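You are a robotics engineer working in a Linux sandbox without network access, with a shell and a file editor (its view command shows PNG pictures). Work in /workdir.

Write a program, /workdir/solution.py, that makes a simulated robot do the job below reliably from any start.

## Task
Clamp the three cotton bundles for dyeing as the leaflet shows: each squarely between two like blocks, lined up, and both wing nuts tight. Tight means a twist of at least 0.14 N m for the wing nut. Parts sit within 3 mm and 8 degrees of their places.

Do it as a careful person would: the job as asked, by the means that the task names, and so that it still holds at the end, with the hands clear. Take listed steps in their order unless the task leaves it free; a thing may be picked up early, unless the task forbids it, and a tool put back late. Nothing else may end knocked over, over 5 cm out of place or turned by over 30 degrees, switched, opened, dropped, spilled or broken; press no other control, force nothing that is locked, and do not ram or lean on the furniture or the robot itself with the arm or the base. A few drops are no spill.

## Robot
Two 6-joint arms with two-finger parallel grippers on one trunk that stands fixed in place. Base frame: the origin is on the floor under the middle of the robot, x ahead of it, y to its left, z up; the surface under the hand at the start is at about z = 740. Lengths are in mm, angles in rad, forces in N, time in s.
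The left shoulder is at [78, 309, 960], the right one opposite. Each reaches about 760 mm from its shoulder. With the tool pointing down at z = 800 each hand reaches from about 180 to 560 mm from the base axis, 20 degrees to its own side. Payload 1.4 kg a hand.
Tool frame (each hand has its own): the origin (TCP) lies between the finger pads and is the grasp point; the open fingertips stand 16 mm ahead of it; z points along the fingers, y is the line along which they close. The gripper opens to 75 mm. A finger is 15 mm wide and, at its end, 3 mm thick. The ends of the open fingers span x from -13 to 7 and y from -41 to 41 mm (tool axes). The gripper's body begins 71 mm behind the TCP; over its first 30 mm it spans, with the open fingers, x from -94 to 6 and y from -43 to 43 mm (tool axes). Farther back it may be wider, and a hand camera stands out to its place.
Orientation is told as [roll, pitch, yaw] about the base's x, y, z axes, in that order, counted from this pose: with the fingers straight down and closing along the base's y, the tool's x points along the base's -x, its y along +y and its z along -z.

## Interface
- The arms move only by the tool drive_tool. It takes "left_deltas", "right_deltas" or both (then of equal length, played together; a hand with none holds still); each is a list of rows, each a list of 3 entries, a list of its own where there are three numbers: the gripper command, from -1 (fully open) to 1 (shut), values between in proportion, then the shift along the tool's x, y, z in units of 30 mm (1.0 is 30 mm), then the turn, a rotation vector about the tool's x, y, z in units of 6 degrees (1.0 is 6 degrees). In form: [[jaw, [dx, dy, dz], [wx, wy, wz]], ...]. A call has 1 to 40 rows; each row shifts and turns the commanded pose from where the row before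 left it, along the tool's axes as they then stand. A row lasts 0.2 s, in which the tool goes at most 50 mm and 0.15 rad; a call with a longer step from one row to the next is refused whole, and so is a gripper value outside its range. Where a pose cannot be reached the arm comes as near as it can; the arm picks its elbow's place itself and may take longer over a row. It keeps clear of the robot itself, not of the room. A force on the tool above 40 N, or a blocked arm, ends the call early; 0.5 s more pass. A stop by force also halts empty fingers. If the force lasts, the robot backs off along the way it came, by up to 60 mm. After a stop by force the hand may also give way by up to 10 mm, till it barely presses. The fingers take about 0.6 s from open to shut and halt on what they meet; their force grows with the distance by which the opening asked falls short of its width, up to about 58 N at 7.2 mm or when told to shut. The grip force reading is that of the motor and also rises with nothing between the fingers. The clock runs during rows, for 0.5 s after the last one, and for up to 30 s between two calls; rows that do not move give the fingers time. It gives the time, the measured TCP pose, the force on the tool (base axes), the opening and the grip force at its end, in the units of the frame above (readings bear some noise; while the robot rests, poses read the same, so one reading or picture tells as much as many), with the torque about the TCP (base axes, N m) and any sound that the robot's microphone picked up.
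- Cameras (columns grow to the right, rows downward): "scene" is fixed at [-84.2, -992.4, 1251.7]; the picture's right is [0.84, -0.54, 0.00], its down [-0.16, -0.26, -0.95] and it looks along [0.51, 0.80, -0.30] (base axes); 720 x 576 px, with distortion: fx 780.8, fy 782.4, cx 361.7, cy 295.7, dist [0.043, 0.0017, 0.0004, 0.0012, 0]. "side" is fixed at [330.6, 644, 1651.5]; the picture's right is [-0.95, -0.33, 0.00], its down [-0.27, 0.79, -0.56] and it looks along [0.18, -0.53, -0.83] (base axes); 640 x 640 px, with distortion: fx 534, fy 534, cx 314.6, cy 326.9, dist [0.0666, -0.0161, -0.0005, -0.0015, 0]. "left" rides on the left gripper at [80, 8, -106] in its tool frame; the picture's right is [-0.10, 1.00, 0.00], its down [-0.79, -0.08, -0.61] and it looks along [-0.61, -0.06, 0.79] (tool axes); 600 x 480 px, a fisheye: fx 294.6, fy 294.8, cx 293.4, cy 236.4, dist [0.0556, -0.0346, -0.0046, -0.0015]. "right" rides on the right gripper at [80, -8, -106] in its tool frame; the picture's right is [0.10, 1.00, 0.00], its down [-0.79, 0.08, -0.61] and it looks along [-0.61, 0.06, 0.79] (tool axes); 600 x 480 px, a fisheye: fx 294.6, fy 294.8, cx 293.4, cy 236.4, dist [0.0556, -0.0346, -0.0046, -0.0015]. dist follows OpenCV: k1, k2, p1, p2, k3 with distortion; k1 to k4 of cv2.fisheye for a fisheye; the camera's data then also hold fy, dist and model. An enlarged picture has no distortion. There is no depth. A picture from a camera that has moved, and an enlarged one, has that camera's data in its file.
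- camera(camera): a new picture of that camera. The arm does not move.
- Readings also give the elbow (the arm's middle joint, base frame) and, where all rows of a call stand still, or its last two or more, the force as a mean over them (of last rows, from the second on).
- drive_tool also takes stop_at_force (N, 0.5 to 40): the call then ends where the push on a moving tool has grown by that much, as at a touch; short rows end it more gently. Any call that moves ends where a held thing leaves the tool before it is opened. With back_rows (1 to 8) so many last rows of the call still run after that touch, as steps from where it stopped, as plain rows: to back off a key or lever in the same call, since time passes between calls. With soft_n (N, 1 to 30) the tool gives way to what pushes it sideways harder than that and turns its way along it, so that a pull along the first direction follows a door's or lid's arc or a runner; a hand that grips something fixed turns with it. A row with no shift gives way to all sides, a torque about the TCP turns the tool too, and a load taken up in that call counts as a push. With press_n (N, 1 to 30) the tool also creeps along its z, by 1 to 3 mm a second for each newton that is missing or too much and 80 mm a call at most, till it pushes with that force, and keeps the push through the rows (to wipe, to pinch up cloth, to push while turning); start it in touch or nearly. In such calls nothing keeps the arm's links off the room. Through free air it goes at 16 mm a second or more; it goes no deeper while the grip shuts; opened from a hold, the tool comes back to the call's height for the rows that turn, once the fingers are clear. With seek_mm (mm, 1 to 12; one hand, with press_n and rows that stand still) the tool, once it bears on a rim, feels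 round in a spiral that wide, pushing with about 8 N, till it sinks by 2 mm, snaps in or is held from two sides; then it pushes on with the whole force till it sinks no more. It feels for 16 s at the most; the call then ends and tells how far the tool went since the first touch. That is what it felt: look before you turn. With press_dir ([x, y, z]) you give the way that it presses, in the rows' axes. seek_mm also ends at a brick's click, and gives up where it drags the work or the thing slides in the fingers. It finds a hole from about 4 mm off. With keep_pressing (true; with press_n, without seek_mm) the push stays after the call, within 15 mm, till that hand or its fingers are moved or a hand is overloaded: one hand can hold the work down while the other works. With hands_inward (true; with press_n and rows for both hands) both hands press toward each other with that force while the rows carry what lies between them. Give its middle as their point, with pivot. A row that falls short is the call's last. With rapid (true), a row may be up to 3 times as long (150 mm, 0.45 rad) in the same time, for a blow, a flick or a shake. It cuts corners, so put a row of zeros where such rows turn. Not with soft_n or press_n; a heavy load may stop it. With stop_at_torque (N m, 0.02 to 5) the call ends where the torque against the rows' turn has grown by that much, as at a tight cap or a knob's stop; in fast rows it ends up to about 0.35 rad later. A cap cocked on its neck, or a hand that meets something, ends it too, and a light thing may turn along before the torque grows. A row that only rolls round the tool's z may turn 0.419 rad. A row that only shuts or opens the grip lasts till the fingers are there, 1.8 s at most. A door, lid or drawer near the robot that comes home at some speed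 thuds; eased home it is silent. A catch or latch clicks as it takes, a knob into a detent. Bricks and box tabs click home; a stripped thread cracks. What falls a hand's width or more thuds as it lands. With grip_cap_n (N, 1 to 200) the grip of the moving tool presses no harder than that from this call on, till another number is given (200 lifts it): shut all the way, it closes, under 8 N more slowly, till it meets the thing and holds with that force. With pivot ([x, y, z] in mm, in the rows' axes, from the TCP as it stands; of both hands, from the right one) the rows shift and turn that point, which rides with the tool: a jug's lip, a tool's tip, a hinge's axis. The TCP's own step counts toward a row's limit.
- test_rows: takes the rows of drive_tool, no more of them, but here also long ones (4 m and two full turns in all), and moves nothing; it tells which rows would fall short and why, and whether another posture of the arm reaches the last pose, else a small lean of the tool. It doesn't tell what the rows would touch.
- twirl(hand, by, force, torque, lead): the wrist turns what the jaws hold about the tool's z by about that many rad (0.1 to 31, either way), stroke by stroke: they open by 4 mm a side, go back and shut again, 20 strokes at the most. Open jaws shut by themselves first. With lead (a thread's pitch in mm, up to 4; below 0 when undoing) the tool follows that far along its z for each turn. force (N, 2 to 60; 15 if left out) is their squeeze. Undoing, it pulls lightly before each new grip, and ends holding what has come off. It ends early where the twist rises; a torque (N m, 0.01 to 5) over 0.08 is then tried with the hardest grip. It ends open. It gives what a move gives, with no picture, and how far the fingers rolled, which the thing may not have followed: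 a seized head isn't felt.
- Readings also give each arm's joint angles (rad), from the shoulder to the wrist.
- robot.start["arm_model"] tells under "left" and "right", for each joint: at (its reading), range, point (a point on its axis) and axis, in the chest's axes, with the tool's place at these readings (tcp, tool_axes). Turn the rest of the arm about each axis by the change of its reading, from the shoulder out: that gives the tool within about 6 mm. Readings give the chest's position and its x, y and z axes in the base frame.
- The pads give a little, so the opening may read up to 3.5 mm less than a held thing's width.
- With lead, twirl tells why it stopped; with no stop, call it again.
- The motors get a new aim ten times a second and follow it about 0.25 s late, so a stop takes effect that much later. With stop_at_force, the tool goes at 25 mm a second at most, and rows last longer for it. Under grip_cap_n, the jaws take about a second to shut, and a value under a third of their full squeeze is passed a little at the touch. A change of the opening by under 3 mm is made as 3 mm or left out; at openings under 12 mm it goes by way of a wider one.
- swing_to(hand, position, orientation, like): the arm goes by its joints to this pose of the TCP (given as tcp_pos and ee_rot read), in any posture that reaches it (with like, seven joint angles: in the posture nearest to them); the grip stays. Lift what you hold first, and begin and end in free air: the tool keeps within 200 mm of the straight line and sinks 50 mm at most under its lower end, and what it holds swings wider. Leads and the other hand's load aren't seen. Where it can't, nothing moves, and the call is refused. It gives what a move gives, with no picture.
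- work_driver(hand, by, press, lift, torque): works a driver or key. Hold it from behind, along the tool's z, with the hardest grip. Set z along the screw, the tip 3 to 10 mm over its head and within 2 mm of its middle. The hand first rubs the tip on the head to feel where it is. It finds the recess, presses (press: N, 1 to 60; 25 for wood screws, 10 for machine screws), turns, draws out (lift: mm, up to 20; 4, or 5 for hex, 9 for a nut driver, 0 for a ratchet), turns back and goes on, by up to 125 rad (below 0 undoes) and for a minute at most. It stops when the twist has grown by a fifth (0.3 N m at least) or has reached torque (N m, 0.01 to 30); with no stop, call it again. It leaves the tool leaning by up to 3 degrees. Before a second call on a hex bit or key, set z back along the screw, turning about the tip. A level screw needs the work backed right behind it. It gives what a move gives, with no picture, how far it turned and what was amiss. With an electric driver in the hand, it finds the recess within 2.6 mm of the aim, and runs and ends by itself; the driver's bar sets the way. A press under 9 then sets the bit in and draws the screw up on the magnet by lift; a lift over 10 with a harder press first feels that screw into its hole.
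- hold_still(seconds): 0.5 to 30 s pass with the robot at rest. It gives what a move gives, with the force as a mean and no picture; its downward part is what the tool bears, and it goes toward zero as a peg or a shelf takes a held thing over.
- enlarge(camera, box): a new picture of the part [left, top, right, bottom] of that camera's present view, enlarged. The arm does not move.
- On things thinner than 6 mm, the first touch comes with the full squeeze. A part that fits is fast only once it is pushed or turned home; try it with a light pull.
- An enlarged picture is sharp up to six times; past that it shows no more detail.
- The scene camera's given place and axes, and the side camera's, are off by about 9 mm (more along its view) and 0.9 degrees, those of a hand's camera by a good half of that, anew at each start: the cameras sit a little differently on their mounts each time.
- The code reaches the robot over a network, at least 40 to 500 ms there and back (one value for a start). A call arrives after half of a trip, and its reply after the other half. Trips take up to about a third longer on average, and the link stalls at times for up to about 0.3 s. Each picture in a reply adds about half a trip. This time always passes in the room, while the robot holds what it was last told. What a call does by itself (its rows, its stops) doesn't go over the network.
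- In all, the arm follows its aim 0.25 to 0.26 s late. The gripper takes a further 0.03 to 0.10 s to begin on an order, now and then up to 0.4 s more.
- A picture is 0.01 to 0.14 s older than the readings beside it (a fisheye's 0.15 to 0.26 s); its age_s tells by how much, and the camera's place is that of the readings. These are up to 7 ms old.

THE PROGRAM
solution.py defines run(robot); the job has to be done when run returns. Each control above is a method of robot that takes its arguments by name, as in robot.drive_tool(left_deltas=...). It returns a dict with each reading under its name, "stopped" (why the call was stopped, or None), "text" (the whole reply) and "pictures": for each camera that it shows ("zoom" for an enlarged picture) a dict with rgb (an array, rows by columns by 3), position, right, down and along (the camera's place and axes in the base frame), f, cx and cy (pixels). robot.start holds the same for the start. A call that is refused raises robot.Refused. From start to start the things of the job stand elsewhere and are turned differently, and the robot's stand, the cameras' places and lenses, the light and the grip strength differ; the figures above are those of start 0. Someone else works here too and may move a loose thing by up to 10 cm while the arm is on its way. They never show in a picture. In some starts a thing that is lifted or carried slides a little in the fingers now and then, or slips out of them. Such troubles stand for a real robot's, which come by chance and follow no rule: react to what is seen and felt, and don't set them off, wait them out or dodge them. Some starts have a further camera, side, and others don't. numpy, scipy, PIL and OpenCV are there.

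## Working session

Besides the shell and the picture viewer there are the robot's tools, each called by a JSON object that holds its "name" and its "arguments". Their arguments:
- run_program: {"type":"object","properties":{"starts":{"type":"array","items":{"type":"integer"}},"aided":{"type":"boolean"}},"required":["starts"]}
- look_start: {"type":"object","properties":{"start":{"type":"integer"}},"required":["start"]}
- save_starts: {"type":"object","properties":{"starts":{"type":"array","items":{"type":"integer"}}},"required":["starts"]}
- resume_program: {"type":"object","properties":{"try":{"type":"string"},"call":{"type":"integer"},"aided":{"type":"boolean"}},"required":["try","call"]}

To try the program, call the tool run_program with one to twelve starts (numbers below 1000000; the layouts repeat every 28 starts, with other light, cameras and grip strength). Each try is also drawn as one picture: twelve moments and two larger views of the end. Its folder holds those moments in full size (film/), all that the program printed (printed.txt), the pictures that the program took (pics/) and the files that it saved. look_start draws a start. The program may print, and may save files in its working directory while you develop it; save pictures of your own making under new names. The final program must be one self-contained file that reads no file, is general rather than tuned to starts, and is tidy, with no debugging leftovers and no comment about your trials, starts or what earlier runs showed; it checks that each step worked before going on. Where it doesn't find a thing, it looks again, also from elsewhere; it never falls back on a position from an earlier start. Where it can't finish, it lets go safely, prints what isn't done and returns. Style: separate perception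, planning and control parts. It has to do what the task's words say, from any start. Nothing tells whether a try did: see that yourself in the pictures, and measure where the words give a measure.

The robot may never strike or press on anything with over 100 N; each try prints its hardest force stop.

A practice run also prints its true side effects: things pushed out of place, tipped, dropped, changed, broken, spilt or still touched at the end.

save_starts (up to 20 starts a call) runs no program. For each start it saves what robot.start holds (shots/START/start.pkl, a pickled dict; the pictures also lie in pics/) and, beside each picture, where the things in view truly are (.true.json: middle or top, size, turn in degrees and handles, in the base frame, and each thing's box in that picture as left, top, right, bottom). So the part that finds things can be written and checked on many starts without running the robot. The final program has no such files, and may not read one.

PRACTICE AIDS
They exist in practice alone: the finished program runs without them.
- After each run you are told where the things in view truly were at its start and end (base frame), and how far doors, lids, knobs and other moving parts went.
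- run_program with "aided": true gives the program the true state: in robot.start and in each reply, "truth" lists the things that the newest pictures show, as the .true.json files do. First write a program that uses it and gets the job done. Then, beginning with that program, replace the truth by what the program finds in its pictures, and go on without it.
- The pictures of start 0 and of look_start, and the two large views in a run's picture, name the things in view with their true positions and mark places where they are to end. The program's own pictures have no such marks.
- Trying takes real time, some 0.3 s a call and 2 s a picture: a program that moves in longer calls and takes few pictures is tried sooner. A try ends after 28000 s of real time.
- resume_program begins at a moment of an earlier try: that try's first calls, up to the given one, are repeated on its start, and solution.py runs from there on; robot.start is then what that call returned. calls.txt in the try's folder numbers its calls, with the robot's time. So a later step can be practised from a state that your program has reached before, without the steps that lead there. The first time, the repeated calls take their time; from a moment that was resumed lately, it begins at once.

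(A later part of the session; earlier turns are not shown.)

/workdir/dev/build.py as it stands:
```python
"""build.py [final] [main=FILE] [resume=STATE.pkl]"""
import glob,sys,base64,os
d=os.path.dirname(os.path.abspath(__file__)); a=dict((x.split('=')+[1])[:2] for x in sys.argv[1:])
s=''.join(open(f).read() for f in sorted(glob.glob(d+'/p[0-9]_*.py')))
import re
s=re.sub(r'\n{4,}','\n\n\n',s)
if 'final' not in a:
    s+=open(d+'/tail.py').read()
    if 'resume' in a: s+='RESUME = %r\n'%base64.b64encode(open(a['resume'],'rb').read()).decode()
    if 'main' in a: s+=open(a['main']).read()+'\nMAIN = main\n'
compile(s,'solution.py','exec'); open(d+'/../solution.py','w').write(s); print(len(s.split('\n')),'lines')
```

```bash
cd /workdir/dev; wc -l p*.py tail.py build.py; cat p7_job.py
```

```text
   116 p0_geometry.py
   191 p1_shapes.py
   307 p2_vision.py
   243 p3_arm.py
   213 p4_scene.py
   362 p5_plan.py
   126 p6_control.py
   469 p7_job.py
     6 pics.py
   103 tail.py
    11 build.py
  2147 total


# ======================================================================================
# The job
# ======================================================================================

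# Poses for looking over the table: azimuth to the arm's own side, radius, height, pitch.
LOOKOUTS = [(-22, 340, 930, 15), (-22, 460, 910, 15), (15, 400, 930, 15), (-45, 400, 900, 15),
            (0, 270, 900, 8), (35, 330, 900, 15), (0, 500, 880, 22)]
TRIES = 6
JUST_SET = spread(1.5, 1.5, 2.5, 2.5)
JOGGED = spread(0.7, 0.1, 0.05, 0.3)
DRAGGED = spread(4, 0.1, 0.05, 1.8)
BAR_ON_STUDS = spread(0.4, 0.3, 0.2, 0.15)
MOST_STROKES = 30
ARM_STIFFNESS = 4.6                      # N to a millimetre of bending that the readings do not show
TIGHT, AMPLY_TIGHT = 0.14, 0.26          # N m


class Unfinished(Exception):
    """The job cannot be brought to its end."""


@dataclass
class Slot:
    """A place on the base, and the part that has been brought there."""
    label: str
    shape: Shape
    place: np.ndarray
    part: Part = None


def leaflet_slots():
    """The places in the order in which the leaflet fills them."""
    def blocks(label, z):
        return [Slot(f'{label} {shape.name} block', shape, shift(*POCKETS[shape.name], z)) for shape in BLOCKS]

    bundles = [Slot(f'bundle on the {name} block', BUNDLE, shift(x, 0, POCKET_FLOOR + 16))
               for name, (x, _) in POCKETS.items()]
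    bar = Slot('bar', BAR, shift(z=POCKET_FLOOR + 52))
    nuts = [Slot(f'wing nut by the {name} blocks', NUT, shift(x, 0, BAR_TOP)) for name, x in zip(('round', 'triangle'), STUDS)]
    return blocks('lower', POCKET_FLOOR) + bundles + blocks('upper', POCKET_FLOOR + 36) + [bar] + nuts


class Job:
    def __init__(self, robot):
        self.scene = Scene(robot)
        self.base = self.scene.base
        self.planner = Planner(self.scene)
        self.hands = {arm: Hand(robot, self.planner, arm) for arm in self.scene.arms}
        self.slots = leaflet_slots()
        self.taken_from = None

    def hand_for(self, arm):
        """This arm's hand, once the other one is out of its way."""
        for other, hand in self.hands.items():
            if other is not arm and not hand.parked():
                hand.park()
        return self.hands[arm]

    # ---------------------------------------------------------------- looking

    def look_from(self, arm, azimuth, radius, z, pitch):
        hand = self.hand_for(arm)
        azimuth *= DEG * arm.side
        hand.set_opening(WIDEST_OPENING)
        hand.travel(tool_pose(arm.point(azimuth, radius, z), azimuth, pitch * DEG))
        if not arm.calibrated:
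            self.scene.calibrate_camera(arm)
        self.scene.scan(arm)

    def search(self):
        """Look from one place after another until every part is found."""
        for lookout, arm in itertools.product(LOOKOUTS, self.scene.arms):
            if all(part.found for part in self.scene.parts):
                return
            self.look_from(arm, *lookout)

    def survey(self):
        for arm in self.scene.arms:
            self.scene.calibrate_camera(arm)
            self.scene.scan(arm)
        for arm, lookout in itertools.product(self.scene.arms, LOOKOUTS[:3]):
            self.look_from(arm, *lookout)
        self.search()
        for arm in self.scene.arms:
            arm.errors.loosen(0.2 * ARM_ERRORS)

    def inspect(self, arm, part):
        """Measure a part that the hand stands over."""
        part.local.loosen(NUDGED if part.holder is None else JUST_SET)
        seen = part in self.scene.scan(arm)
        if part.found and (part.holder is not None or part.shape is NUT):
            seen = self.scene.measure_closely(arm, part)
        if not seen:
            part.put(None, part.pose, ON_TABLE)
            part.found = False
            raise Trouble(f'the {part.shape.name} is not where it was')

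    def check_hold(self, arm, part):
        """Measure how the part sits in the fingers."""
        if not self.scene.measure_closely(arm, part):
            part.local.loosen(2 * part.play())
            if not self.scene.measure(self.scene.wide_view(arm), part):
                raise Trouble(f'the {part.shape.name} is not seen in the hand')

    # ---------------------------------------------------------------- taking and setting down

    def stand_over(self, hand, part, grasp):
        """Bring the tool by sight to above a pose that is given in the part's frame; gives that pose."""
        planned = part.pose
        tool = planned @ grasp
        for _ in range(3):
            hand.travel(shift(z=LOOK_HEIGHT) @ tool)
            self.inspect(hand.arm, part)
            aimed, tool = tool, part.shape.turned_like(part.pose, planned) @ grasp
            change = twist_between(aimed, tool)
            if length(change[:3]) > 30 or length(change[3:]) > 0.3:
                break
            if length(change[:3]) < 2.5:
                return tool
        raise Trouble(f'the {part.shape.name} has moved')

    def take(self, part, move):
        hand, grip = self.hand_for(move.arm), GRIPS[part.shape.name]
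        hand.set_opening(grip.opening)
        tool = self.stand_over(hand, part, move.grasp)
        if self.planner.clearance(gripper_shape(grip.opening), tool, part) < 0.5:
            raise Trouble(f'no room to take the {part.shape.name}')
        hand.drive([tool], speed=SLOW)
        if abs(hand.close(grip.force) - grip.width + 1) > 5:
            raise Trouble(f'the fingers missed the {part.shape.name}')
        self.taken_from = part.holder, part.pose
        part.put(hand.arm, part.pose, spread(1.5, 0.5, 1.5, 2))
        if part.shape is BAR:
            part.local.reset(squared_in_jaws(part.local.value), 0.6 * part.play())
        hand.rise(LOOK_HEIGHT)

    def let_go(self, hand, part, holder):
        part.put(holder, part.pose, JUST_SET)
        hand.open(GRIPS[part.shape.name].release)
        hand.rise(LOOK_HEIGHT)

    def set_down(self, part, goal):
        """Set a held part on the table."""
        hand = self.hands[part.holder]
        goal = self.planner.best_turn(hand.arm, part, goal, inverse(part.local.value))[1]
        hand.travel(shift(z=LOOK_HEIGHT) @ goal @ inverse(part.local.value))
        self.scene.scan(hand.arm)
        hand.drive([goal @ inverse(part.local.value)], speed=SLOW)
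        self.let_go(hand, part, None)
        part.put(None, flat_on_table(part.pose), NUDGED)

    def draw_in(self, part, arm, tools):
        """Press on the part's top with the shut fingers, and draw it along."""
        hand, planned = self.hand_for(arm), part.position
        hand.set_opening(GRIPS[part.shape.name].opening)
        self.stand_over(hand, part, inverse(part.pose) @ tools[0])
        tools = [shift(*part.position - planned) @ tool for tool in tools]
        hand.close(20)
        step = apply(hand.drag(tools), SHUT_TIPS).mean(0) - apply(tools[0], SHUT_TIPS).mean(0)
        part.put(None, shift(*step[:2]) @ part.pose, spread(8, 0.3, 0.3, 10))
        hand.rise(LOOK_HEIGHT)
        hand.open(WIDEST_OPENING)
        self.inspect(arm, part)

    def bring(self, part, receiver, kept_free=()):
        """Bring a part to where the receiving arm can take it, or a step nearer to that."""
        if move := self.planner.relay(part, receiver, kept_free):
            self.take(part, move)
            self.set_down(part, move.goal)
        elif way := self.planner.drag(part, receiver):
            self.draw_in(part, *way)
        else:
            raise Trouble(f'no way to move the {part.shape.name}')

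    # ---------------------------------------------------------------- the base

    def slide_base(self, path):
        move = self.planner.stud_grasp(path)
        if move is None:
            raise Trouble('no stud is within reach')
        hand = self.hand_for(move.arm)
        hand.set_opening(40)
        hand.drive([self.stand_over(hand, self.base, move.grasp)], speed=SLOW)
        if not 2 < hand.close(STUD_GRIP.force) < 9:
            raise Trouble('the fingers missed the stud')
        hand.drive([place @ move.grasp for place in path], speed=SLOW)
        self.base.put(None, path[-1], spread(8, 0.3, 0.3, 8))
        hand.open(40)
        hand.rise(LOOK_HEIGHT + 20)
        self.inspect(hand.arm, self.base)

    def position_base(self):
        """One step toward having the base where an arm reaches all of it; tells whether it is there."""
        if self.planner.stretch(self.planner.builder(), self.base.pose) <= 0:
            return True
        path, in_way = self.planner.base_move()
        if in_way:
            arm = min(self.scene.arms, key=lambda arm: self.planner.stretch(arm, path[-1]))
            self.bring(in_way[0], arm, [(BASE, place) for place in path])
        elif path:
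            self.slide_base(path)
        return path is None

    # ---------------------------------------------------------------- stacking

    def sight(self, arm, part):
        """Measure both the held part and the base."""
        self.base.local.loosen(JOGGED)
        part.local.loosen(0.3 * IN_FINGERS)
        if part.shape is NUT:
            self.scene.measure_clamp(arm)
            return self.scene.measure_stud(arm, part)
        seen = self.base in self.scene.scan(arm)
        self.check_hold(arm, part)
        return seen

    def line_up(self, hand, part, place, within):
        """Bring the held part by sight to a place in the base's frame."""
        for _ in range(4):
            hand.travel(self.base.pose @ place @ inverse(part.local.value))
            if not self.sight(hand.arm, part) and within > 2:
                raise Trouble('the base is not where it was')
            miss = twist_between(self.base.pose @ place, part.pose)
            log('  line_up', _fmt(miss))
            if length(miss[:2]) < within and abs(miss[5]) * part.shape.radius < within:
                return

    def insert(self, part, slot):
        hand = self.hands[part.holder]
        goal = self.planner.best_turn(hand.arm, part, self.base.pose @ slot.place, inverse(part.local.value))[1]
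        place = inverse(self.base.pose) @ goal
        self.line_up(hand, part, shift(z=35) @ place, 6)
        self.line_up(hand, part, shift(z=10) @ place, 0.5)
        hand.drive([self.base.pose @ shift(z=-0.5) @ place @ inverse(part.local.value)], speed=CREEP)
        log('  down', _fmt(twist_between(self.base.pose @ place, part.pose)))
        self.let_go(hand, part, self.base)
        self.inspect(hand.arm, part)

    def watch(self, hand, stands, bar):
        """Measure the bar and the base from each stand; gives where its holes are from the studs' tips."""
        self.base.local.loosen(0.5 * JOGGED)
        bar.local.loosen(0.3 * bar.play())
        if isinstance(bar.holder, Arm):
            bar.holder.drift.loosen(0.5 * DRIFT)
        for stand in sorted(stands, key=lambda stand: length((stand - hand.arm.pose)[:3, 3])):
            if length((stand - hand.arm.pose)[:3, 3]) > 15:
                hand.travel(stand)
            self.scene.measure_ends(hand.arm, bar)
        holes = apply(inverse(self.base.pose) @ bar.pose, [(x, 0, 0) for x in STUDS])
        misses = holes[np.argsort(holes[:, 0])] - [(x, 0, STUD_TOP) for x in STUDS]
        log('  watch', misses[0], misses[1], _err(self, bar)[-45:])
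        return misses

    def fit_bar(self, bar, slot):
        hand = self.hands[bar.holder]
        goal = self.planner.best_turn(hand.arm, bar, self.base.pose @ slot.place, inverse(bar.local.value))[1]
        turned = pose((inverse(self.base.pose) @ goal)[:3, :3])

        def over_studs(first, second):
            """The tool's pose at which the holes are so high over the studs' tips."""
            lean = shift(z=STUD_TOP + (first + second) / 2) @ turn(y=(first - second) / (STUDS[1] - STUDS[0]))
            return self.base.pose @ lean @ turned @ inverse(bar.local.value)

        def engage(end, *heights):
            hand.drive([over_studs(*heights)], speed=CREEP)
            for width in (3.0, 4.5, None):
                if watch()[end, 2] < -2.8:
                    return True
                if width:
                    hand.stir(over_studs(*heights), width)
            return False

        hand.travel(over_studs(22, 28))
        watcher = next(other for other in self.hands.values() if other is not hand)
        watcher.set_opening(WIDEST_OPENING)
        watch = functools.partial(self.watch, watcher, self.planner.watch_poses(watcher.arm, hand.arm, over_studs(8, 8)), bar)
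        for _ in range(4):
            watch()
            for _ in range(3):
                hand.travel(over_studs(4, 10))
                if np.abs((watch() - [(0, 0, 4), (0, 0, 10)]) * (1, 1, 0.5)).max() < 1.0:
                    break
            if engage(0, -5, 3) and engage(1, -7, -5):
                hand.drive([over_studs(-12, -12)], speed=CREEP)
                if watch()[:, 2].max() < -8:
                    break
            hand.rise(30, CREEP)
        else:
            raise Trouble('the bar does not go over the studs')
        hand.drive([over_studs(*[slot.place[2, 3] - STUD_TOP - 0.5] * 2)], speed=CREEP)
        self.let_go(hand, bar, self.base)
        watch()
        if self.sits(bar, slot):
            bar.local.reset(BAR.turned_like(slot.place, bar.local.value), BAR_ON_STUDS)

    def sits(self, part, slot):
        if part.shape is NUT:
            return part.holder is self.base
        miss = twist_between(slot.shape.turned_like(slot.place, part.local.value), part.local.value)
        log('  sits', slot.label, _fmt(miss))
        return length(miss[:2]) < 2.0 and abs(miss[2]) < 2.5 and length(miss[3:5]) < 3.5 * DEG and abs(miss[5]) < 4 * DEG

    def fill(self, slot):
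        """One step toward having a part in the slot; tells whether it is there."""
        used = [other.part for other in self.slots if other is not slot]
        parts = [part for part in self.scene.standing(*used) if part.shape is slot.shape]
        parts = [part for part in parts if part.holder is self.base] or parts
        if not parts:
            raise Trouble(f'no {slot.shape.name} is found')
        moves = [(self.planner.direct(part, self.base.pose @ slot.place), part) for part in parts]
        moves = [(move, part) for move, part in moves if move]
        if not moves:
            part = min(parts, key=lambda part: min(arm.polar(part.position)[1] for arm in self.scene.arms))
            self.bring(part, self.planner.builder())
            return False
        move, part = min(moves, key=lambda option: option[0].cost)
        self.take(part, move)
        self.check_hold(move.arm, part)
        {BAR: self.fit_bar, NUT: self.start_nut}.get(part.shape, self.insert)(part, slot)
        slot.part = part if self.sits(part, slot) else None
        return slot.part is not None

    # ---------------------------------------------------------------- the nuts

    def height_on_base(self, part):
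        return apply(inverse(self.base.pose), part.position)[2]

    def is_on_stud(self, hand, nut):
        """Whether the pressed nut has sunk over the stud's tip, allowing for the give of the arm."""
        give = max(0.0, hand.reply[hand.arm.name + '_force'][2]) / ARM_STIFFNESS
        self.base.local.loosen(DRAGGED)
        self.sight(hand.arm, nut)
        log('  pressed', _abs(shift(z=-STUD_TOP) @ inverse(self.base.pose) @ nut.pose), 'give %.1f' % give)
        return self.height_on_base(nut) + give < STUD_TOP - 2

    def start_nut(self, nut, slot):
        """Set the held nut on its stud and give it its first half turn."""
        hand, tip = self.hands[nut.holder], shift(slot.place[0, 3], 0, STUD_TOP)
        for _ in range(4):
            room = self.planner.stroke_room(hand.arm, self.base.pose @ tip @ inverse(nut.local.value))
            place = tip @ turn(z=2 * STROKE_END - room)
            self.line_up(hand, nut, shift(z=30) @ place, 6)
            self.line_up(hand, nut, shift(z=12) @ place, 0.6)
            with contextlib.suppress(Trouble):
                hand.drive([self.base.pose @ shift(z=-2.5) @ place @ inverse(nut.local.value)], speed=CREEP)
            turned = sum(hand.screw(nut.position, angle * DEG, advance)[0] for angle, advance in ((60, 0.5), (50, 3), (70, 1)))
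            if self.is_on_stud(hand, nut):
                break
            hand.screw(nut.position, -turned - 15 * DEG, -3)
            hand.rise(25, CREEP)
        else:
            raise Trouble('the nut does not go on the stud')
        on_base = inverse(self.base.pose) @ nut.pose
        self.let_go(hand, nut, self.base)
        nut.local.reset(level_pose(tip[0, 3], 0, on_base[2, 3], yaw_of(on_base)), spread(0.2, 1.5, 0.5, 4))

    def follow_nut(self, arm, nut):
        """Measure a nut on its stud, and the clamp, which may have been dragged or turned."""
        nut.local.loosen(spread(0, 0.2, 0, 6))
        self.base.local.loosen(DRAGGED)
        if not self.scene.measure_stud(arm, nut):
            self.base.local.loosen(4 * DRAGGED)
            if not (self.scene.measure_clamp(arm) and self.scene.measure_stud(arm, nut)):
                raise Trouble('the nut is not seen on its stud')
        log('  nut', _abs(nut.local.value), 'base', _abs(self.base.pose))

    def grip_nut(self, hand, nut, grasp):
        """Open the fingers, turn them back round the nut, and grip it for a new stroke."""
        arm, grip = hand.arm, GRIPS['nut']
        hand.open(grip.release)
        hand.drive(self.planner.sweep(arm, arm.pose, self.planner.stroke_start(arm, nut.pose, grasp)))
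        self.follow_nut(arm, nut)
        hand.drive([NUT.turned_like(nut.pose, arm.pose @ inverse(grasp)) @ grasp], speed=CREEP)
        if abs(hand.close(grip.force) - grip.width + 1) > 3:
            raise Trouble('the fingers missed the wings')

    def turn_nut(self, hand, nut, torques):
        """One stroke, in smaller steps the nearer the nut is to tight; tells whether it came tight.

        The loose clamp slips on the table at about 0.25 N m, so a nut that turns the clamp along is tight too.
        """
        clamp_yaw, step = yaw_of(self.base.pose), math.pi
        while (room := self.planner.stroke_room(hand.arm, hand.arm.pose)) > 3 * DEG:
            bearing = torques[-1] - np.median(torques) > 0.07
            if self.height_on_base(nut) < BAR_TOP + 2 or step < math.pi:
                step = 3 * DEG if bearing else 12 * DEG
            angle = min(step, room)
            turned, torque = hand.screw(nut.position, angle, THREAD_PITCH * angle / (2 * math.pi) + 0.25 * bearing)
            if abs(hand.arm.opening - GRIPS['nut'].width) > 4:
                raise Trouble('the wings slipped out of the fingers')
            nut.local.value = nut.local.value @ level_pose(0, 0, -THREAD_PITCH * turned / (2 * math.pi), -turned)
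            torques.append(torque)
            held_up = turned < angle - 4 * DEG
            if torque > 0.11 or held_up:
                self.follow_nut(hand.arm, nut)
                twist = torque - np.median(torques)
                log('  twist %.2f' % twist, 'along %.1f' % (wrap(clamp_yaw - yaw_of(self.base.pose)) / DEG))
                if self.height_on_base(nut) < BAR_TOP + 3 and (
                        twist > AMPLY_TIGHT or torque > TIGHT and wrap(clamp_yaw - yaw_of(self.base.pose)) > 2.5 * DEG):
                    return True
                if held_up and step < math.pi:
                    raise Trouble('the hand is held up')
                step = min(step, 12 * DEG) if held_up else step
        return False

    def tighten(self, slot):
        """Screw the nut down stroke by stroke until it is tight."""
        nut, move = slot.part, self.planner.turning(slot.part)
        if move is None:
            raise Trouble('the nut is out of reach')
        hand, torques = self.hand_for(move.arm), [0.03]
        hand.set_opening(GRIPS['nut'].release)
        hand.travel(shift(z=30) @ self.planner.stroke_start(hand.arm, nut.pose, move.grasp))
        self.follow_nut(hand.arm, nut)
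        for _ in range(MOST_STROKES):
            self.grip_nut(hand, nut, move.grasp)
            if self.turn_nut(hand, nut, torques):
                hand.open(GRIPS['nut'].release)
                hand.rise(LOOK_HEIGHT)
                return True
        raise Trouble('the nut does not come tight')

    # ---------------------------------------------------------------- the whole

    def recover(self):
        """Empty the hands, take them clear of things, and find what is missing."""
        for arm, hand in self.hands.items():
            for part in self.scene.parts:
                if part.holder is arm and abs(arm.opening - GRIPS[part.shape.name].width) < 6:
                    self.set_down(part, flat_on_table(self.taken_from[1]))
                elif part.holder is arm:
                    part.put(None, flat_on_table(part.pose), ON_TABLE)
                    part.found = False
            if hand.jaw > 0.99:
                hand.open(min(WIDEST_OPENING, arm.opening + 14))
            if arm.pose[2, 3] < TABLE_Z + 130 and not all(part.found for part in self.scene.parts):
                hand.rise(TABLE_Z + 140 - arm.pose[2, 3], FAST)
                self.scene.scan(arm)
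        self.search()

    def persist(self, label, step, *arguments):
        """Repeat a step until it tells that it is done."""
        troubled = False
        for _ in range(TRIES):
            try:
                if troubled:
                    self.recover()
                troubled = False
                if step(*arguments):
                    return
            except Trouble:
                troubled = True
        raise Unfinished(label)

    def run(self):
        self.survey()
        self.persist('the base is out of reach', self.position_base)
        for slot in self.slots:
            self.persist(slot.label, self.fill, slot)
        for slot in self.slots[-2:]:
            self.persist(slot.label, self.tighten, slot)
        for hand in self.hands.values():
            hand.park()


def run(robot):
    Job(robot).run()
```

```bash
cd /workdir/dev; cat p4_scene.py; cat tail.py
```

```text
# ======================================================================================
# Perception: looking with the hands' cameras
# ======================================================================================

GOOD_SUPPORT = 0.5
FISHEYE_SIZE = np.array([600, 480])


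def flat_on_table(place):
    return level_pose(*place[:2, 3], TABLE_Z, yaw_of(place))


class Scene:
    """All that is known of the arms, the table and the parts, and the ways to learn more."""

    def __init__(self, robot):
        self.robot = robot
        self.estimate = Estimate()
        self.arms = [Arm(name, self.estimate, robot.start) for name in ('left', 'right')]
        kinds = BLOCKS * 2 + [BUNDLE] * 3 + [BAR, BASE] + [NUT] * 2
        self.parts = [Part(shape, self.estimate) for shape in kinds]
        self.base, self.bar = (self.parts[kinds.index(shape)] for shape in (BASE, BAR))
        self.table_outline = np.zeros((0, 2), np.float32)
        self.table_depth = 0.0

    def standing(self, *but):
        """The parts whose places are known and that no hand holds."""
        return [part for part in self.parts if part.found and not isinstance(part.holder, Arm) and part not in but]

    def room_on_table(self, point):
        """How far a point lies inside the table's edge, and short of the leaflet that stands behind the parts."""
        inside = cv2.pointPolygonTest(self.table_outline, (float(point[0]), float(point[1])), True)
        return min(inside, self.table_depth - point[0])

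    # ---------------------------------------------------------------- pictures

    def _view(self, arm, reply):
        view = View(next(iter(reply['pictures'].values())))
        view.arm = arm
        return view

    def wide_view(self, arm):
        return self._view(arm, self.robot.camera(camera=arm.name))

    def close_view(self, arm, points, border):
        """An enlarged picture that holds the points in the room, with so many pixels about them."""
        uv = arm.fisheye.pixels(apply(inverse(arm.pose @ arm.camera_in_tool().value), points))
        half = np.clip(np.ptp(uv, axis=0).max() / 2 + border, 50, 160)
        middle = np.clip((uv.min(0) + uv.max(0)) / 2, half, FISHEYE_SIZE - half)
        box = [int(side) for side in (*(middle - half), *(middle + half))]
        return self._view(arm, self.robot.enlarge(camera=arm.name, box=box))

    def _stage(self, view, part=None):
        """Give the view its present best pose, and as screens all that may hide the part."""
        tool = inverse(view.arm.camera_in_tool().value)
        view.pose = view.arm.pose @ inverse(tool)
        view.screens = [(finger_shape(round(view.arm.opening)), tool, 1.5), (PALM, tool, 2.0)]
        view.screens += [(gripper_shape(round(arm.opening)), inverse(view.pose) @ arm.pose, 3.0)
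                         for arm in self.arms if arm is not view.arm]
        for other in self.parts:
            if part is not None and other.found and other is not part:
                margin = 1.5 if other.position[2] > part.position[2] + 3 else -0.5
                view.screens.append((other.shape, inverse(view.pose) @ other.pose, margin))

    def _in_camera(self, view, part):
        if part.holder is view.arm:
            return view.arm.camera_in_tool().inverse() @ part.local.uncertain()
        return (view.arm.uncertain() @ view.arm.camera_in_tool()).inverse() @ part.uncertain()

    # ---------------------------------------------------------------- measuring

    def calibrate_camera(self, arm):
        """Learn from the open fingers where the camera sits on the hand."""
        view = self._view(arm, self.robot.enlarge(camera=arm.name, box=[170, 120, 430, 380]))
        expected = arm.camera_in_tool().inverse()
        view.screens = [(PALM, expected.value, 8.0)]
        fit = max((match(view, finger_shape(WIDEST_OPENING), shift(z=depth) @ expected.value, self.estimate.doubt(expected))
                   for depth in (0, -5, 5, -10, 10, -15, 15)), key=lambda fit: fit.support)
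        arm.calibrated = fit.support > 0.7
        if arm.calibrated:
            self.estimate.absorb(expected, fit)

    def shown(self, view, part):
        """The share of the part's edges that the view should show."""
        self._stage(view, part)
        return project_edges(view, part.shape, inverse(view.pose) @ part.pose).shown

    def _fit(self, view, part, known=np.zeros((6, 6))):
        self._stage(view, part)
        expected = self._in_camera(view, part)
        doubt = np.linalg.inv(np.linalg.inv(self.estimate.doubt(expected)) + known)
        fit = match(view, part.shape, expected.value, doubt)
        if (fit.shown < 0.12 and part.shape.radius < 60) or colour_match(view, part.shape, fit.place) < 0.35:
            fit.support = 0.0
        return fit

    def measure(self, view, part):
        """Look for the part about where it is thought to be, and learn from it if it is there."""
        fit = self._fit(view, part)
        if fit.support < GOOD_SUPPORT:
            return False
        if self.estimate.weigh(self._in_camera(view, part), fit)[2] > 4.5:
            part.local.loosen(2 * part.play())
            fit = max(self._fit(view, part), fit, key=lambda fit: fit.support)
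        self.estimate.absorb(self._in_camera(view, part), fit)
        return True

    def _adopt(self, view, part, guesses):
        """Give the part the place of a patch, if its shape fits there."""
        before, fits = part.pose, []
        for guess in guesses:
            part.put(None, guess, ON_TABLE)
            sight = unit(apply(inverse(guess), view.pose[:3, 3]))
            known = np.diag([0, 0, 0, 0, 0, (3 * DEG) ** -2 if part.shape.radius > 60 else 0.0])
            known[:3, :3] = (np.eye(3) - np.outer(sight, sight)) / 4 ** 2
            fits.append(self._fit(view, part, known))
        fit = max(fits, key=lambda fit: fit.support)
        if fit.support < GOOD_SUPPORT + 0.1 or fit.shown < 0.7:
            part.put(None, before, ON_TABLE)
            return False
        part.put(None, flat_on_table(view.pose @ fit.place), ON_TABLE)
        self.estimate.absorb(self._in_camera(view, part), fit)
        part.found = True
        self.table_depth = max(self.table_depth, apply(part.pose, part.shape.corners)[:, 0].max() + 25)
        return True

    def _taken(self, view, place):
        """Whether a known part stands at this place or hides it."""
        point = place[:3, 3] + (0, 0, 10)
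        for other in (part for part in self.parts if part.found):
            back = inverse(other.pose)
            if other.shape.hides(apply(back, view.pose[:3, 3]), apply(back, [point]), 7.0)[0]:
                return True
        return False

    def discover(self, view):
        """Search a wide view for the parts whose places are not known."""
        for shape in BLOCKS + [BUNDLE, BAR, BASE, NUT]:
            missing = [part for part in self.parts if part.shape is shape and not part.found]
            self._stage(view)
            for place in list(patches(view, shape))[:6] if missing else []:
                self._stage(view)
                clear = view.shows(apply(inverse(view.pose), [place[:3, 3]]))[0]
                if not missing or not clear or self._taken(view, place) or length(place[:3, 3] - view.pose[:3, 3]) > 560:
                    continue
                part = min(missing, key=lambda part: length(part.position - place[:3, 3]))
                source = self.close_view(view.arm, [place[:3, 3] + (0, 0, 10)], 50) if shape is NUT else view
                if self._adopt(source, part, [place, place @ turn(z=math.pi)] if shape is BASE else [place]):
                    missing.remove(part)

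    def _note_table(self, view):
        self._stage(view)
        mask = cv2.erode((view.share('table') > 0.7).astype(np.uint8), np.ones((7, 7)))
        _, labels, stats, _ = cv2.connectedComponentsWithStats(mask)
        large = np.isin(labels, np.flatnonzero(stats[1:, cv2.CC_STAT_AREA] > 3000) + 1)
        ground = view.on_level(np.argwhere(large)[::7, ::-1], TABLE_Z)
        ground = ground[np.linalg.norm(ground - view.pose[:3, 3], axis=1) < 410, :2].astype(np.float32)
        if len(ground):
            self.table_outline = cv2.convexHull(np.vstack([self.table_outline, ground]))[:, 0]

    def measure_closely(self, arm, part, points=None):
        """Measure the part in an enlarged picture of it, or of these points in the room."""
        if points is None:
            points = apply(part.pose, part.shape.corners)
        return self.measure(self.close_view(arm, points, 14), part)

    def measure_ends(self, arm, bar):
        """Measure the base and the bar over it, in an enlarged picture of each end."""
        box = np.array([(x, y, z) for x in (-30, 30) for y, z in ((-36, 0), (36, 0), (0, 130))])
        eye = apply(arm.pose, arm.lens[:3, 3])
        for x in sorted(STUDS, key=lambda x: length(apply(self.base.pose, (x, 0, 0)) - eye)):
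            view = self.close_view(arm, apply(self.base.pose, box + (x, 0, 0)), 6)
            view.depth_error = 0.02
            for part in (self.base, bar):
                self.measure(view, part)

    def measure_clamp(self, arm):
        """Measure the base and the bar on it in a wide view."""
        view = self.wide_view(arm)
        return any([self.measure(view, part) for part in (self.bar, self.base)])

    def measure_stud(self, arm, nut):
        """Measure a nut, and the bar and the stud under it, in one enlarged picture."""
        x = math.copysign(STUDS[1], apply(inverse(self.base.pose), nut.position)[0])
        about = apply(self.base.pose, [(x + a, b, BAR_TOP) for a in (-22, 22) for b in (-22, 22)])
        view = self.close_view(arm, np.vstack([about, apply(nut.pose, NUT.corners)]), 4)
        bar_seen, _, nut_seen = (self.measure(view, part) for part in (self.bar, self.base, nut))
        return bar_seen and nut_seen

    def scan(self, arm):
        """Take a wide view: follow up the parts on the table, note which are gone, find missing ones.

        Gives the parts that were seen.
        """
        view = self.wide_view(arm)
        seen = []
        for part in sorted(self.standing(), key=lambda part: length(part.position - arm.pose[:3, 3]) - part.shape.radius):
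            shown = self.shown(view, part)
            distance = length(part.position - view.pose[:3, 3])
            if part.holder is not None or shown < (0.12 if part is self.base else 0.3) or distance > (260 if part.shape is NUT else 480):
                continue
            if self.measure(view, part):
                seen.append(part)
            elif shown > 0.75 and distance < 380 and part.shape is not NUT:
                part.found = False
        unknown = [part for part in self.parts if not part.found]
        self.discover(view)
        seen += [part for part in unknown if part.found]
        if len(seen) > 1:
            self._note_table(view)
        return seen


# ---------------------------------------------------------------- development only
import pickle as _pickle, time as _time, traceback as _tb
np.set_printoptions(precision=1, suppress=True, linewidth=200)
_LOG = open('log.txt', 'w'); _FITS = []; _ST = dict(call=0, truth=None, t=0)
def log(*a): print('[%d %.0fs]' % (_ST['call'], _ST['t']), *a, file=_LOG, flush=True)
def _fmt(t): return '(%.1f %.1f %.1f|%.1f %.1f %.1f)' % (*t[:3], *(t[3:] / DEG))
def _abs(p): return '(%.1f %.1f %.1f yaw %.1f tilt %.1f)' % (*p[:3, 3], yaw_of(p) / DEG, tilt_of(p) / DEG)
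class _Proxy:
    def __init__(s, robot): s._r = robot; s.start = robot.start; s.Refused = robot.Refused
    def __getattr__(s, name):
        def call(**k):
            _ST['call'] += 1
            try: r = getattr(s._r, name)(**k)
            except Exception as e: log('REFUSED', name, e); raise
            if r.get('truth'): _ST['truth'] = r['truth']
            if 'time' in r: _ST['t'] = r['time']
            if name not in ('camera', 'enlarge'):
                h = 'left' if 'left_deltas' in k or k.get('hand') == 'left' else 'right'
                o = {a: b for a, b in k.items() if 'deltas' not in a}
                log(name, h, len(k.get(h + '_deltas', [])), o or '', r.get(h + '_tcp_pos'), 'F', r.get(h + '_mean force') or r.get(h + '_force'), 'T', r.get(h + '_wrist_torque'), 'w', r.get(h + '_grip_width'), r.get(h + '_gripper_force'), r['stopped'] or '',
                    *[l for l in r['text'].split('\n') if (':' not in l[:26] and 'joints allow' not in l) or 'sound' in l.lower() or 'heard' in l.lower()][:3])
            return r
        return call
def _true(part):
    T = _ST['truth']
    if not T: return None
    if isinstance(T, dict): T = T['things']
    c = [t for t in T if part.shape.name in t['name'].split()]
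    if not c: return None
    t = min(c, key=lambda t: length(np.array(t['centre'][:2]) - part.position[:2]))
    z = t['foot_top_z'][0] if not t.get('tilt') or part.shape is BASE else t['centre'][2] - part.shape.height / 2
    return level_pose(*t['centre'][:2], z, t['yaw'] * DEG), t.get('tilt', 0)
def _err(job, part):
    t = _true(part)
    if t is None: return ''
    d = part.position - t[0][:3, 3]; out = 'err %s %.1f' % (d, wrap(yaw_of(part.pose) - yaw_of(t[0]), part.shape.symmetry) / DEG)
    b = _true(job.base)
    if b is not None and part is not job.base and part.holder is not None:
        a = inverse(job.base.pose) @ part.pose; c = inverse(b[0]) @ t[0]
        out = 'onbase est %s true %s %s' % (_abs(a), _abs(c), t[1])
    return out
_match = match
def match(view, shape, expected, doubt):
    fit = _match(view, shape, expected, doubt)
    nm = lambda s: s.name if s.name != 'finger' else round(np.abs(s.corners[:, 1]).min() * 2)
    _FITS.append(dict(call=getattr(view, 'call', 0), shape=nm(shape), expected=expected, doubt=doubt, screens=[(nm(s), p, m) for s, p, m in view.screens], place=fit.place, support=fit.support, shown=fit.shown))
    return fit
def _wrap(cls, name, after):
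    f = getattr(cls, name)
    def g(self, *a, **k):
        r = f(self, *a, **k); after(self, r, *a); return r
    setattr(cls, name, g)
_wrap(Scene, '_view', lambda s, v, *a: setattr(v, 'call', _ST['call']))
def _m(tag):
    def after(s, ok, view, part, *a):
        f = _FITS[-1]
        log(' ', tag, '#%d' % (len(_FITS) - 1), part.shape.name, s.parts.index(part), 'OK' if ok else 'FAIL', 'sup %.2f shown %.2f d %.0f' % (f['support'], f['shown'], length(f['place'][:3, 3])), _fmt(twist_between(f['expected'], f['place'])), _err(s, part) if ok else '')
    return after
_wrap(Scene, 'measure', _m('measure')); _wrap(Scene, '_adopt', _m('adopt'))
_wrap(Scene, 'calibrate_camera', lambda s, ok, arm: log('calibrate', arm.calibrated, '%.2f' % max(f['support'] for f in _FITS[-7:]), _fmt(twist_between(np.eye(4), arm.mount.value))))
def _state(job):
    s = job.scene; H = [None, s.base] + s.arms
    return dict(cov=s.estimate.covariance.copy(), values=[u.value for u in s.estimate.unknowns], parts=[(H.index(p.holder), p.found) for p in s.parts], table=s.table_outline, depth=s.table_depth,
                arms=[(a.read, a.lens, a.opening, job.hands[a].jaw) for a in s.arms], slots=[s.parts.index(x.part) if x.part else None for x in getattr(job, 'slots', [])],
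                lenses={a.name: {k: v for k, v in job.scene.robot.start['pictures'][a.name].items() if k != 'rgb'} for a in s.arms}, call=_ST['call'])
def _restore(job, st):
    s = job.scene; H = [None, s.base] + s.arms
    s.estimate.covariance[:] = st['cov']; s.table_outline = st['table']; s.table_depth = st.get('depth', 660)
    for u, v in zip(s.estimate.unknowns, st['values']): u.value = v
    for p, (h, f) in zip(s.parts, st['parts']): p.holder, p.found = H[h], f
    for a, (r, l, o, j) in zip(s.arms, st['arms']): a.read, a.lens, a.opening, job.hands[a].jaw = r, l, o, j
    for x, i in zip(getattr(job, 'slots', []), st['slots']): x.part = None if i is None else s.parts[i]
def checkpoint(job, tag):
    _pickle.dump(_state(job), open('state_%04d.pkl' % _ST['call'], 'wb')); log('CHECKPOINT', tag)
def report(job):
    for a in job.scene.arms: log(a.name, 'errors', a.errors.value[:12] / DEG, a.errors.value[12:])
    for i, p in enumerate(job.scene.parts): log(i, p.shape.name, _abs(p.pose) if p.found else 'MISSING')
def _trace(name):
    if not hasattr(Job, name): return
    f = getattr(Job, name)
    def g(self, *a, **k):
        d = lambda x: '%s%d' % (x.shape.name, self.scene.parts.index(x)) if isinstance(x, Part) else getattr(x, 'label', None) or (x.arm.name if hasattr(x, 'arm') else '')
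        if name in CHECKPOINTS: checkpoint(self, name + ' ' + ' '.join(map(d, a)))
        else: log('>', name, *map(d, a))
        try: return f(self, *a, **k)
        except Trouble as e: log('TROUBLE in', name, e); raise
    setattr(Job, name, g)
CHECKPOINTS = ['fill', 'position_base', 'screw_down', 'tighten', 'draw_in']
for _n in CHECKPOINTS + ['survey', 'take', 'set_down', 'recover', 'bring', 'slide_base', 'insert', 'start_nut', 'fit_bar']: _trace(_n)
RESUME = None; MAIN = None
def run(robot):
    px = _Proxy(robot); t0 = _time.process_time()
    if RESUME:
        st = _pickle.loads(__import__('base64').b64decode(RESUME)); _ST['call'] = st['call']
        px.start = dict(robot.start, pictures={k: dict(v, rgb=np.zeros((480, 600, 3))) for k, v in st['lenses'].items()})
    job = Job(px)
    if RESUME: _restore(job, st)
    try: MAIN(job) if MAIN else job.run()
    except Exception: log(_tb.format_exc()); print(_tb.format_exc().strip().split("\n")[-1])
    report(job); checkpoint(job, 'end'); _pickle.dump(_FITS, open('fits.pkl', 'wb'))
    print('calls', _ST['call'], 'sim', _ST['t'], 'cpu %.0f' % (_time.process_time() - t0), 'missing', [p.shape.name for p in job.scene.parts if not p.found])
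```

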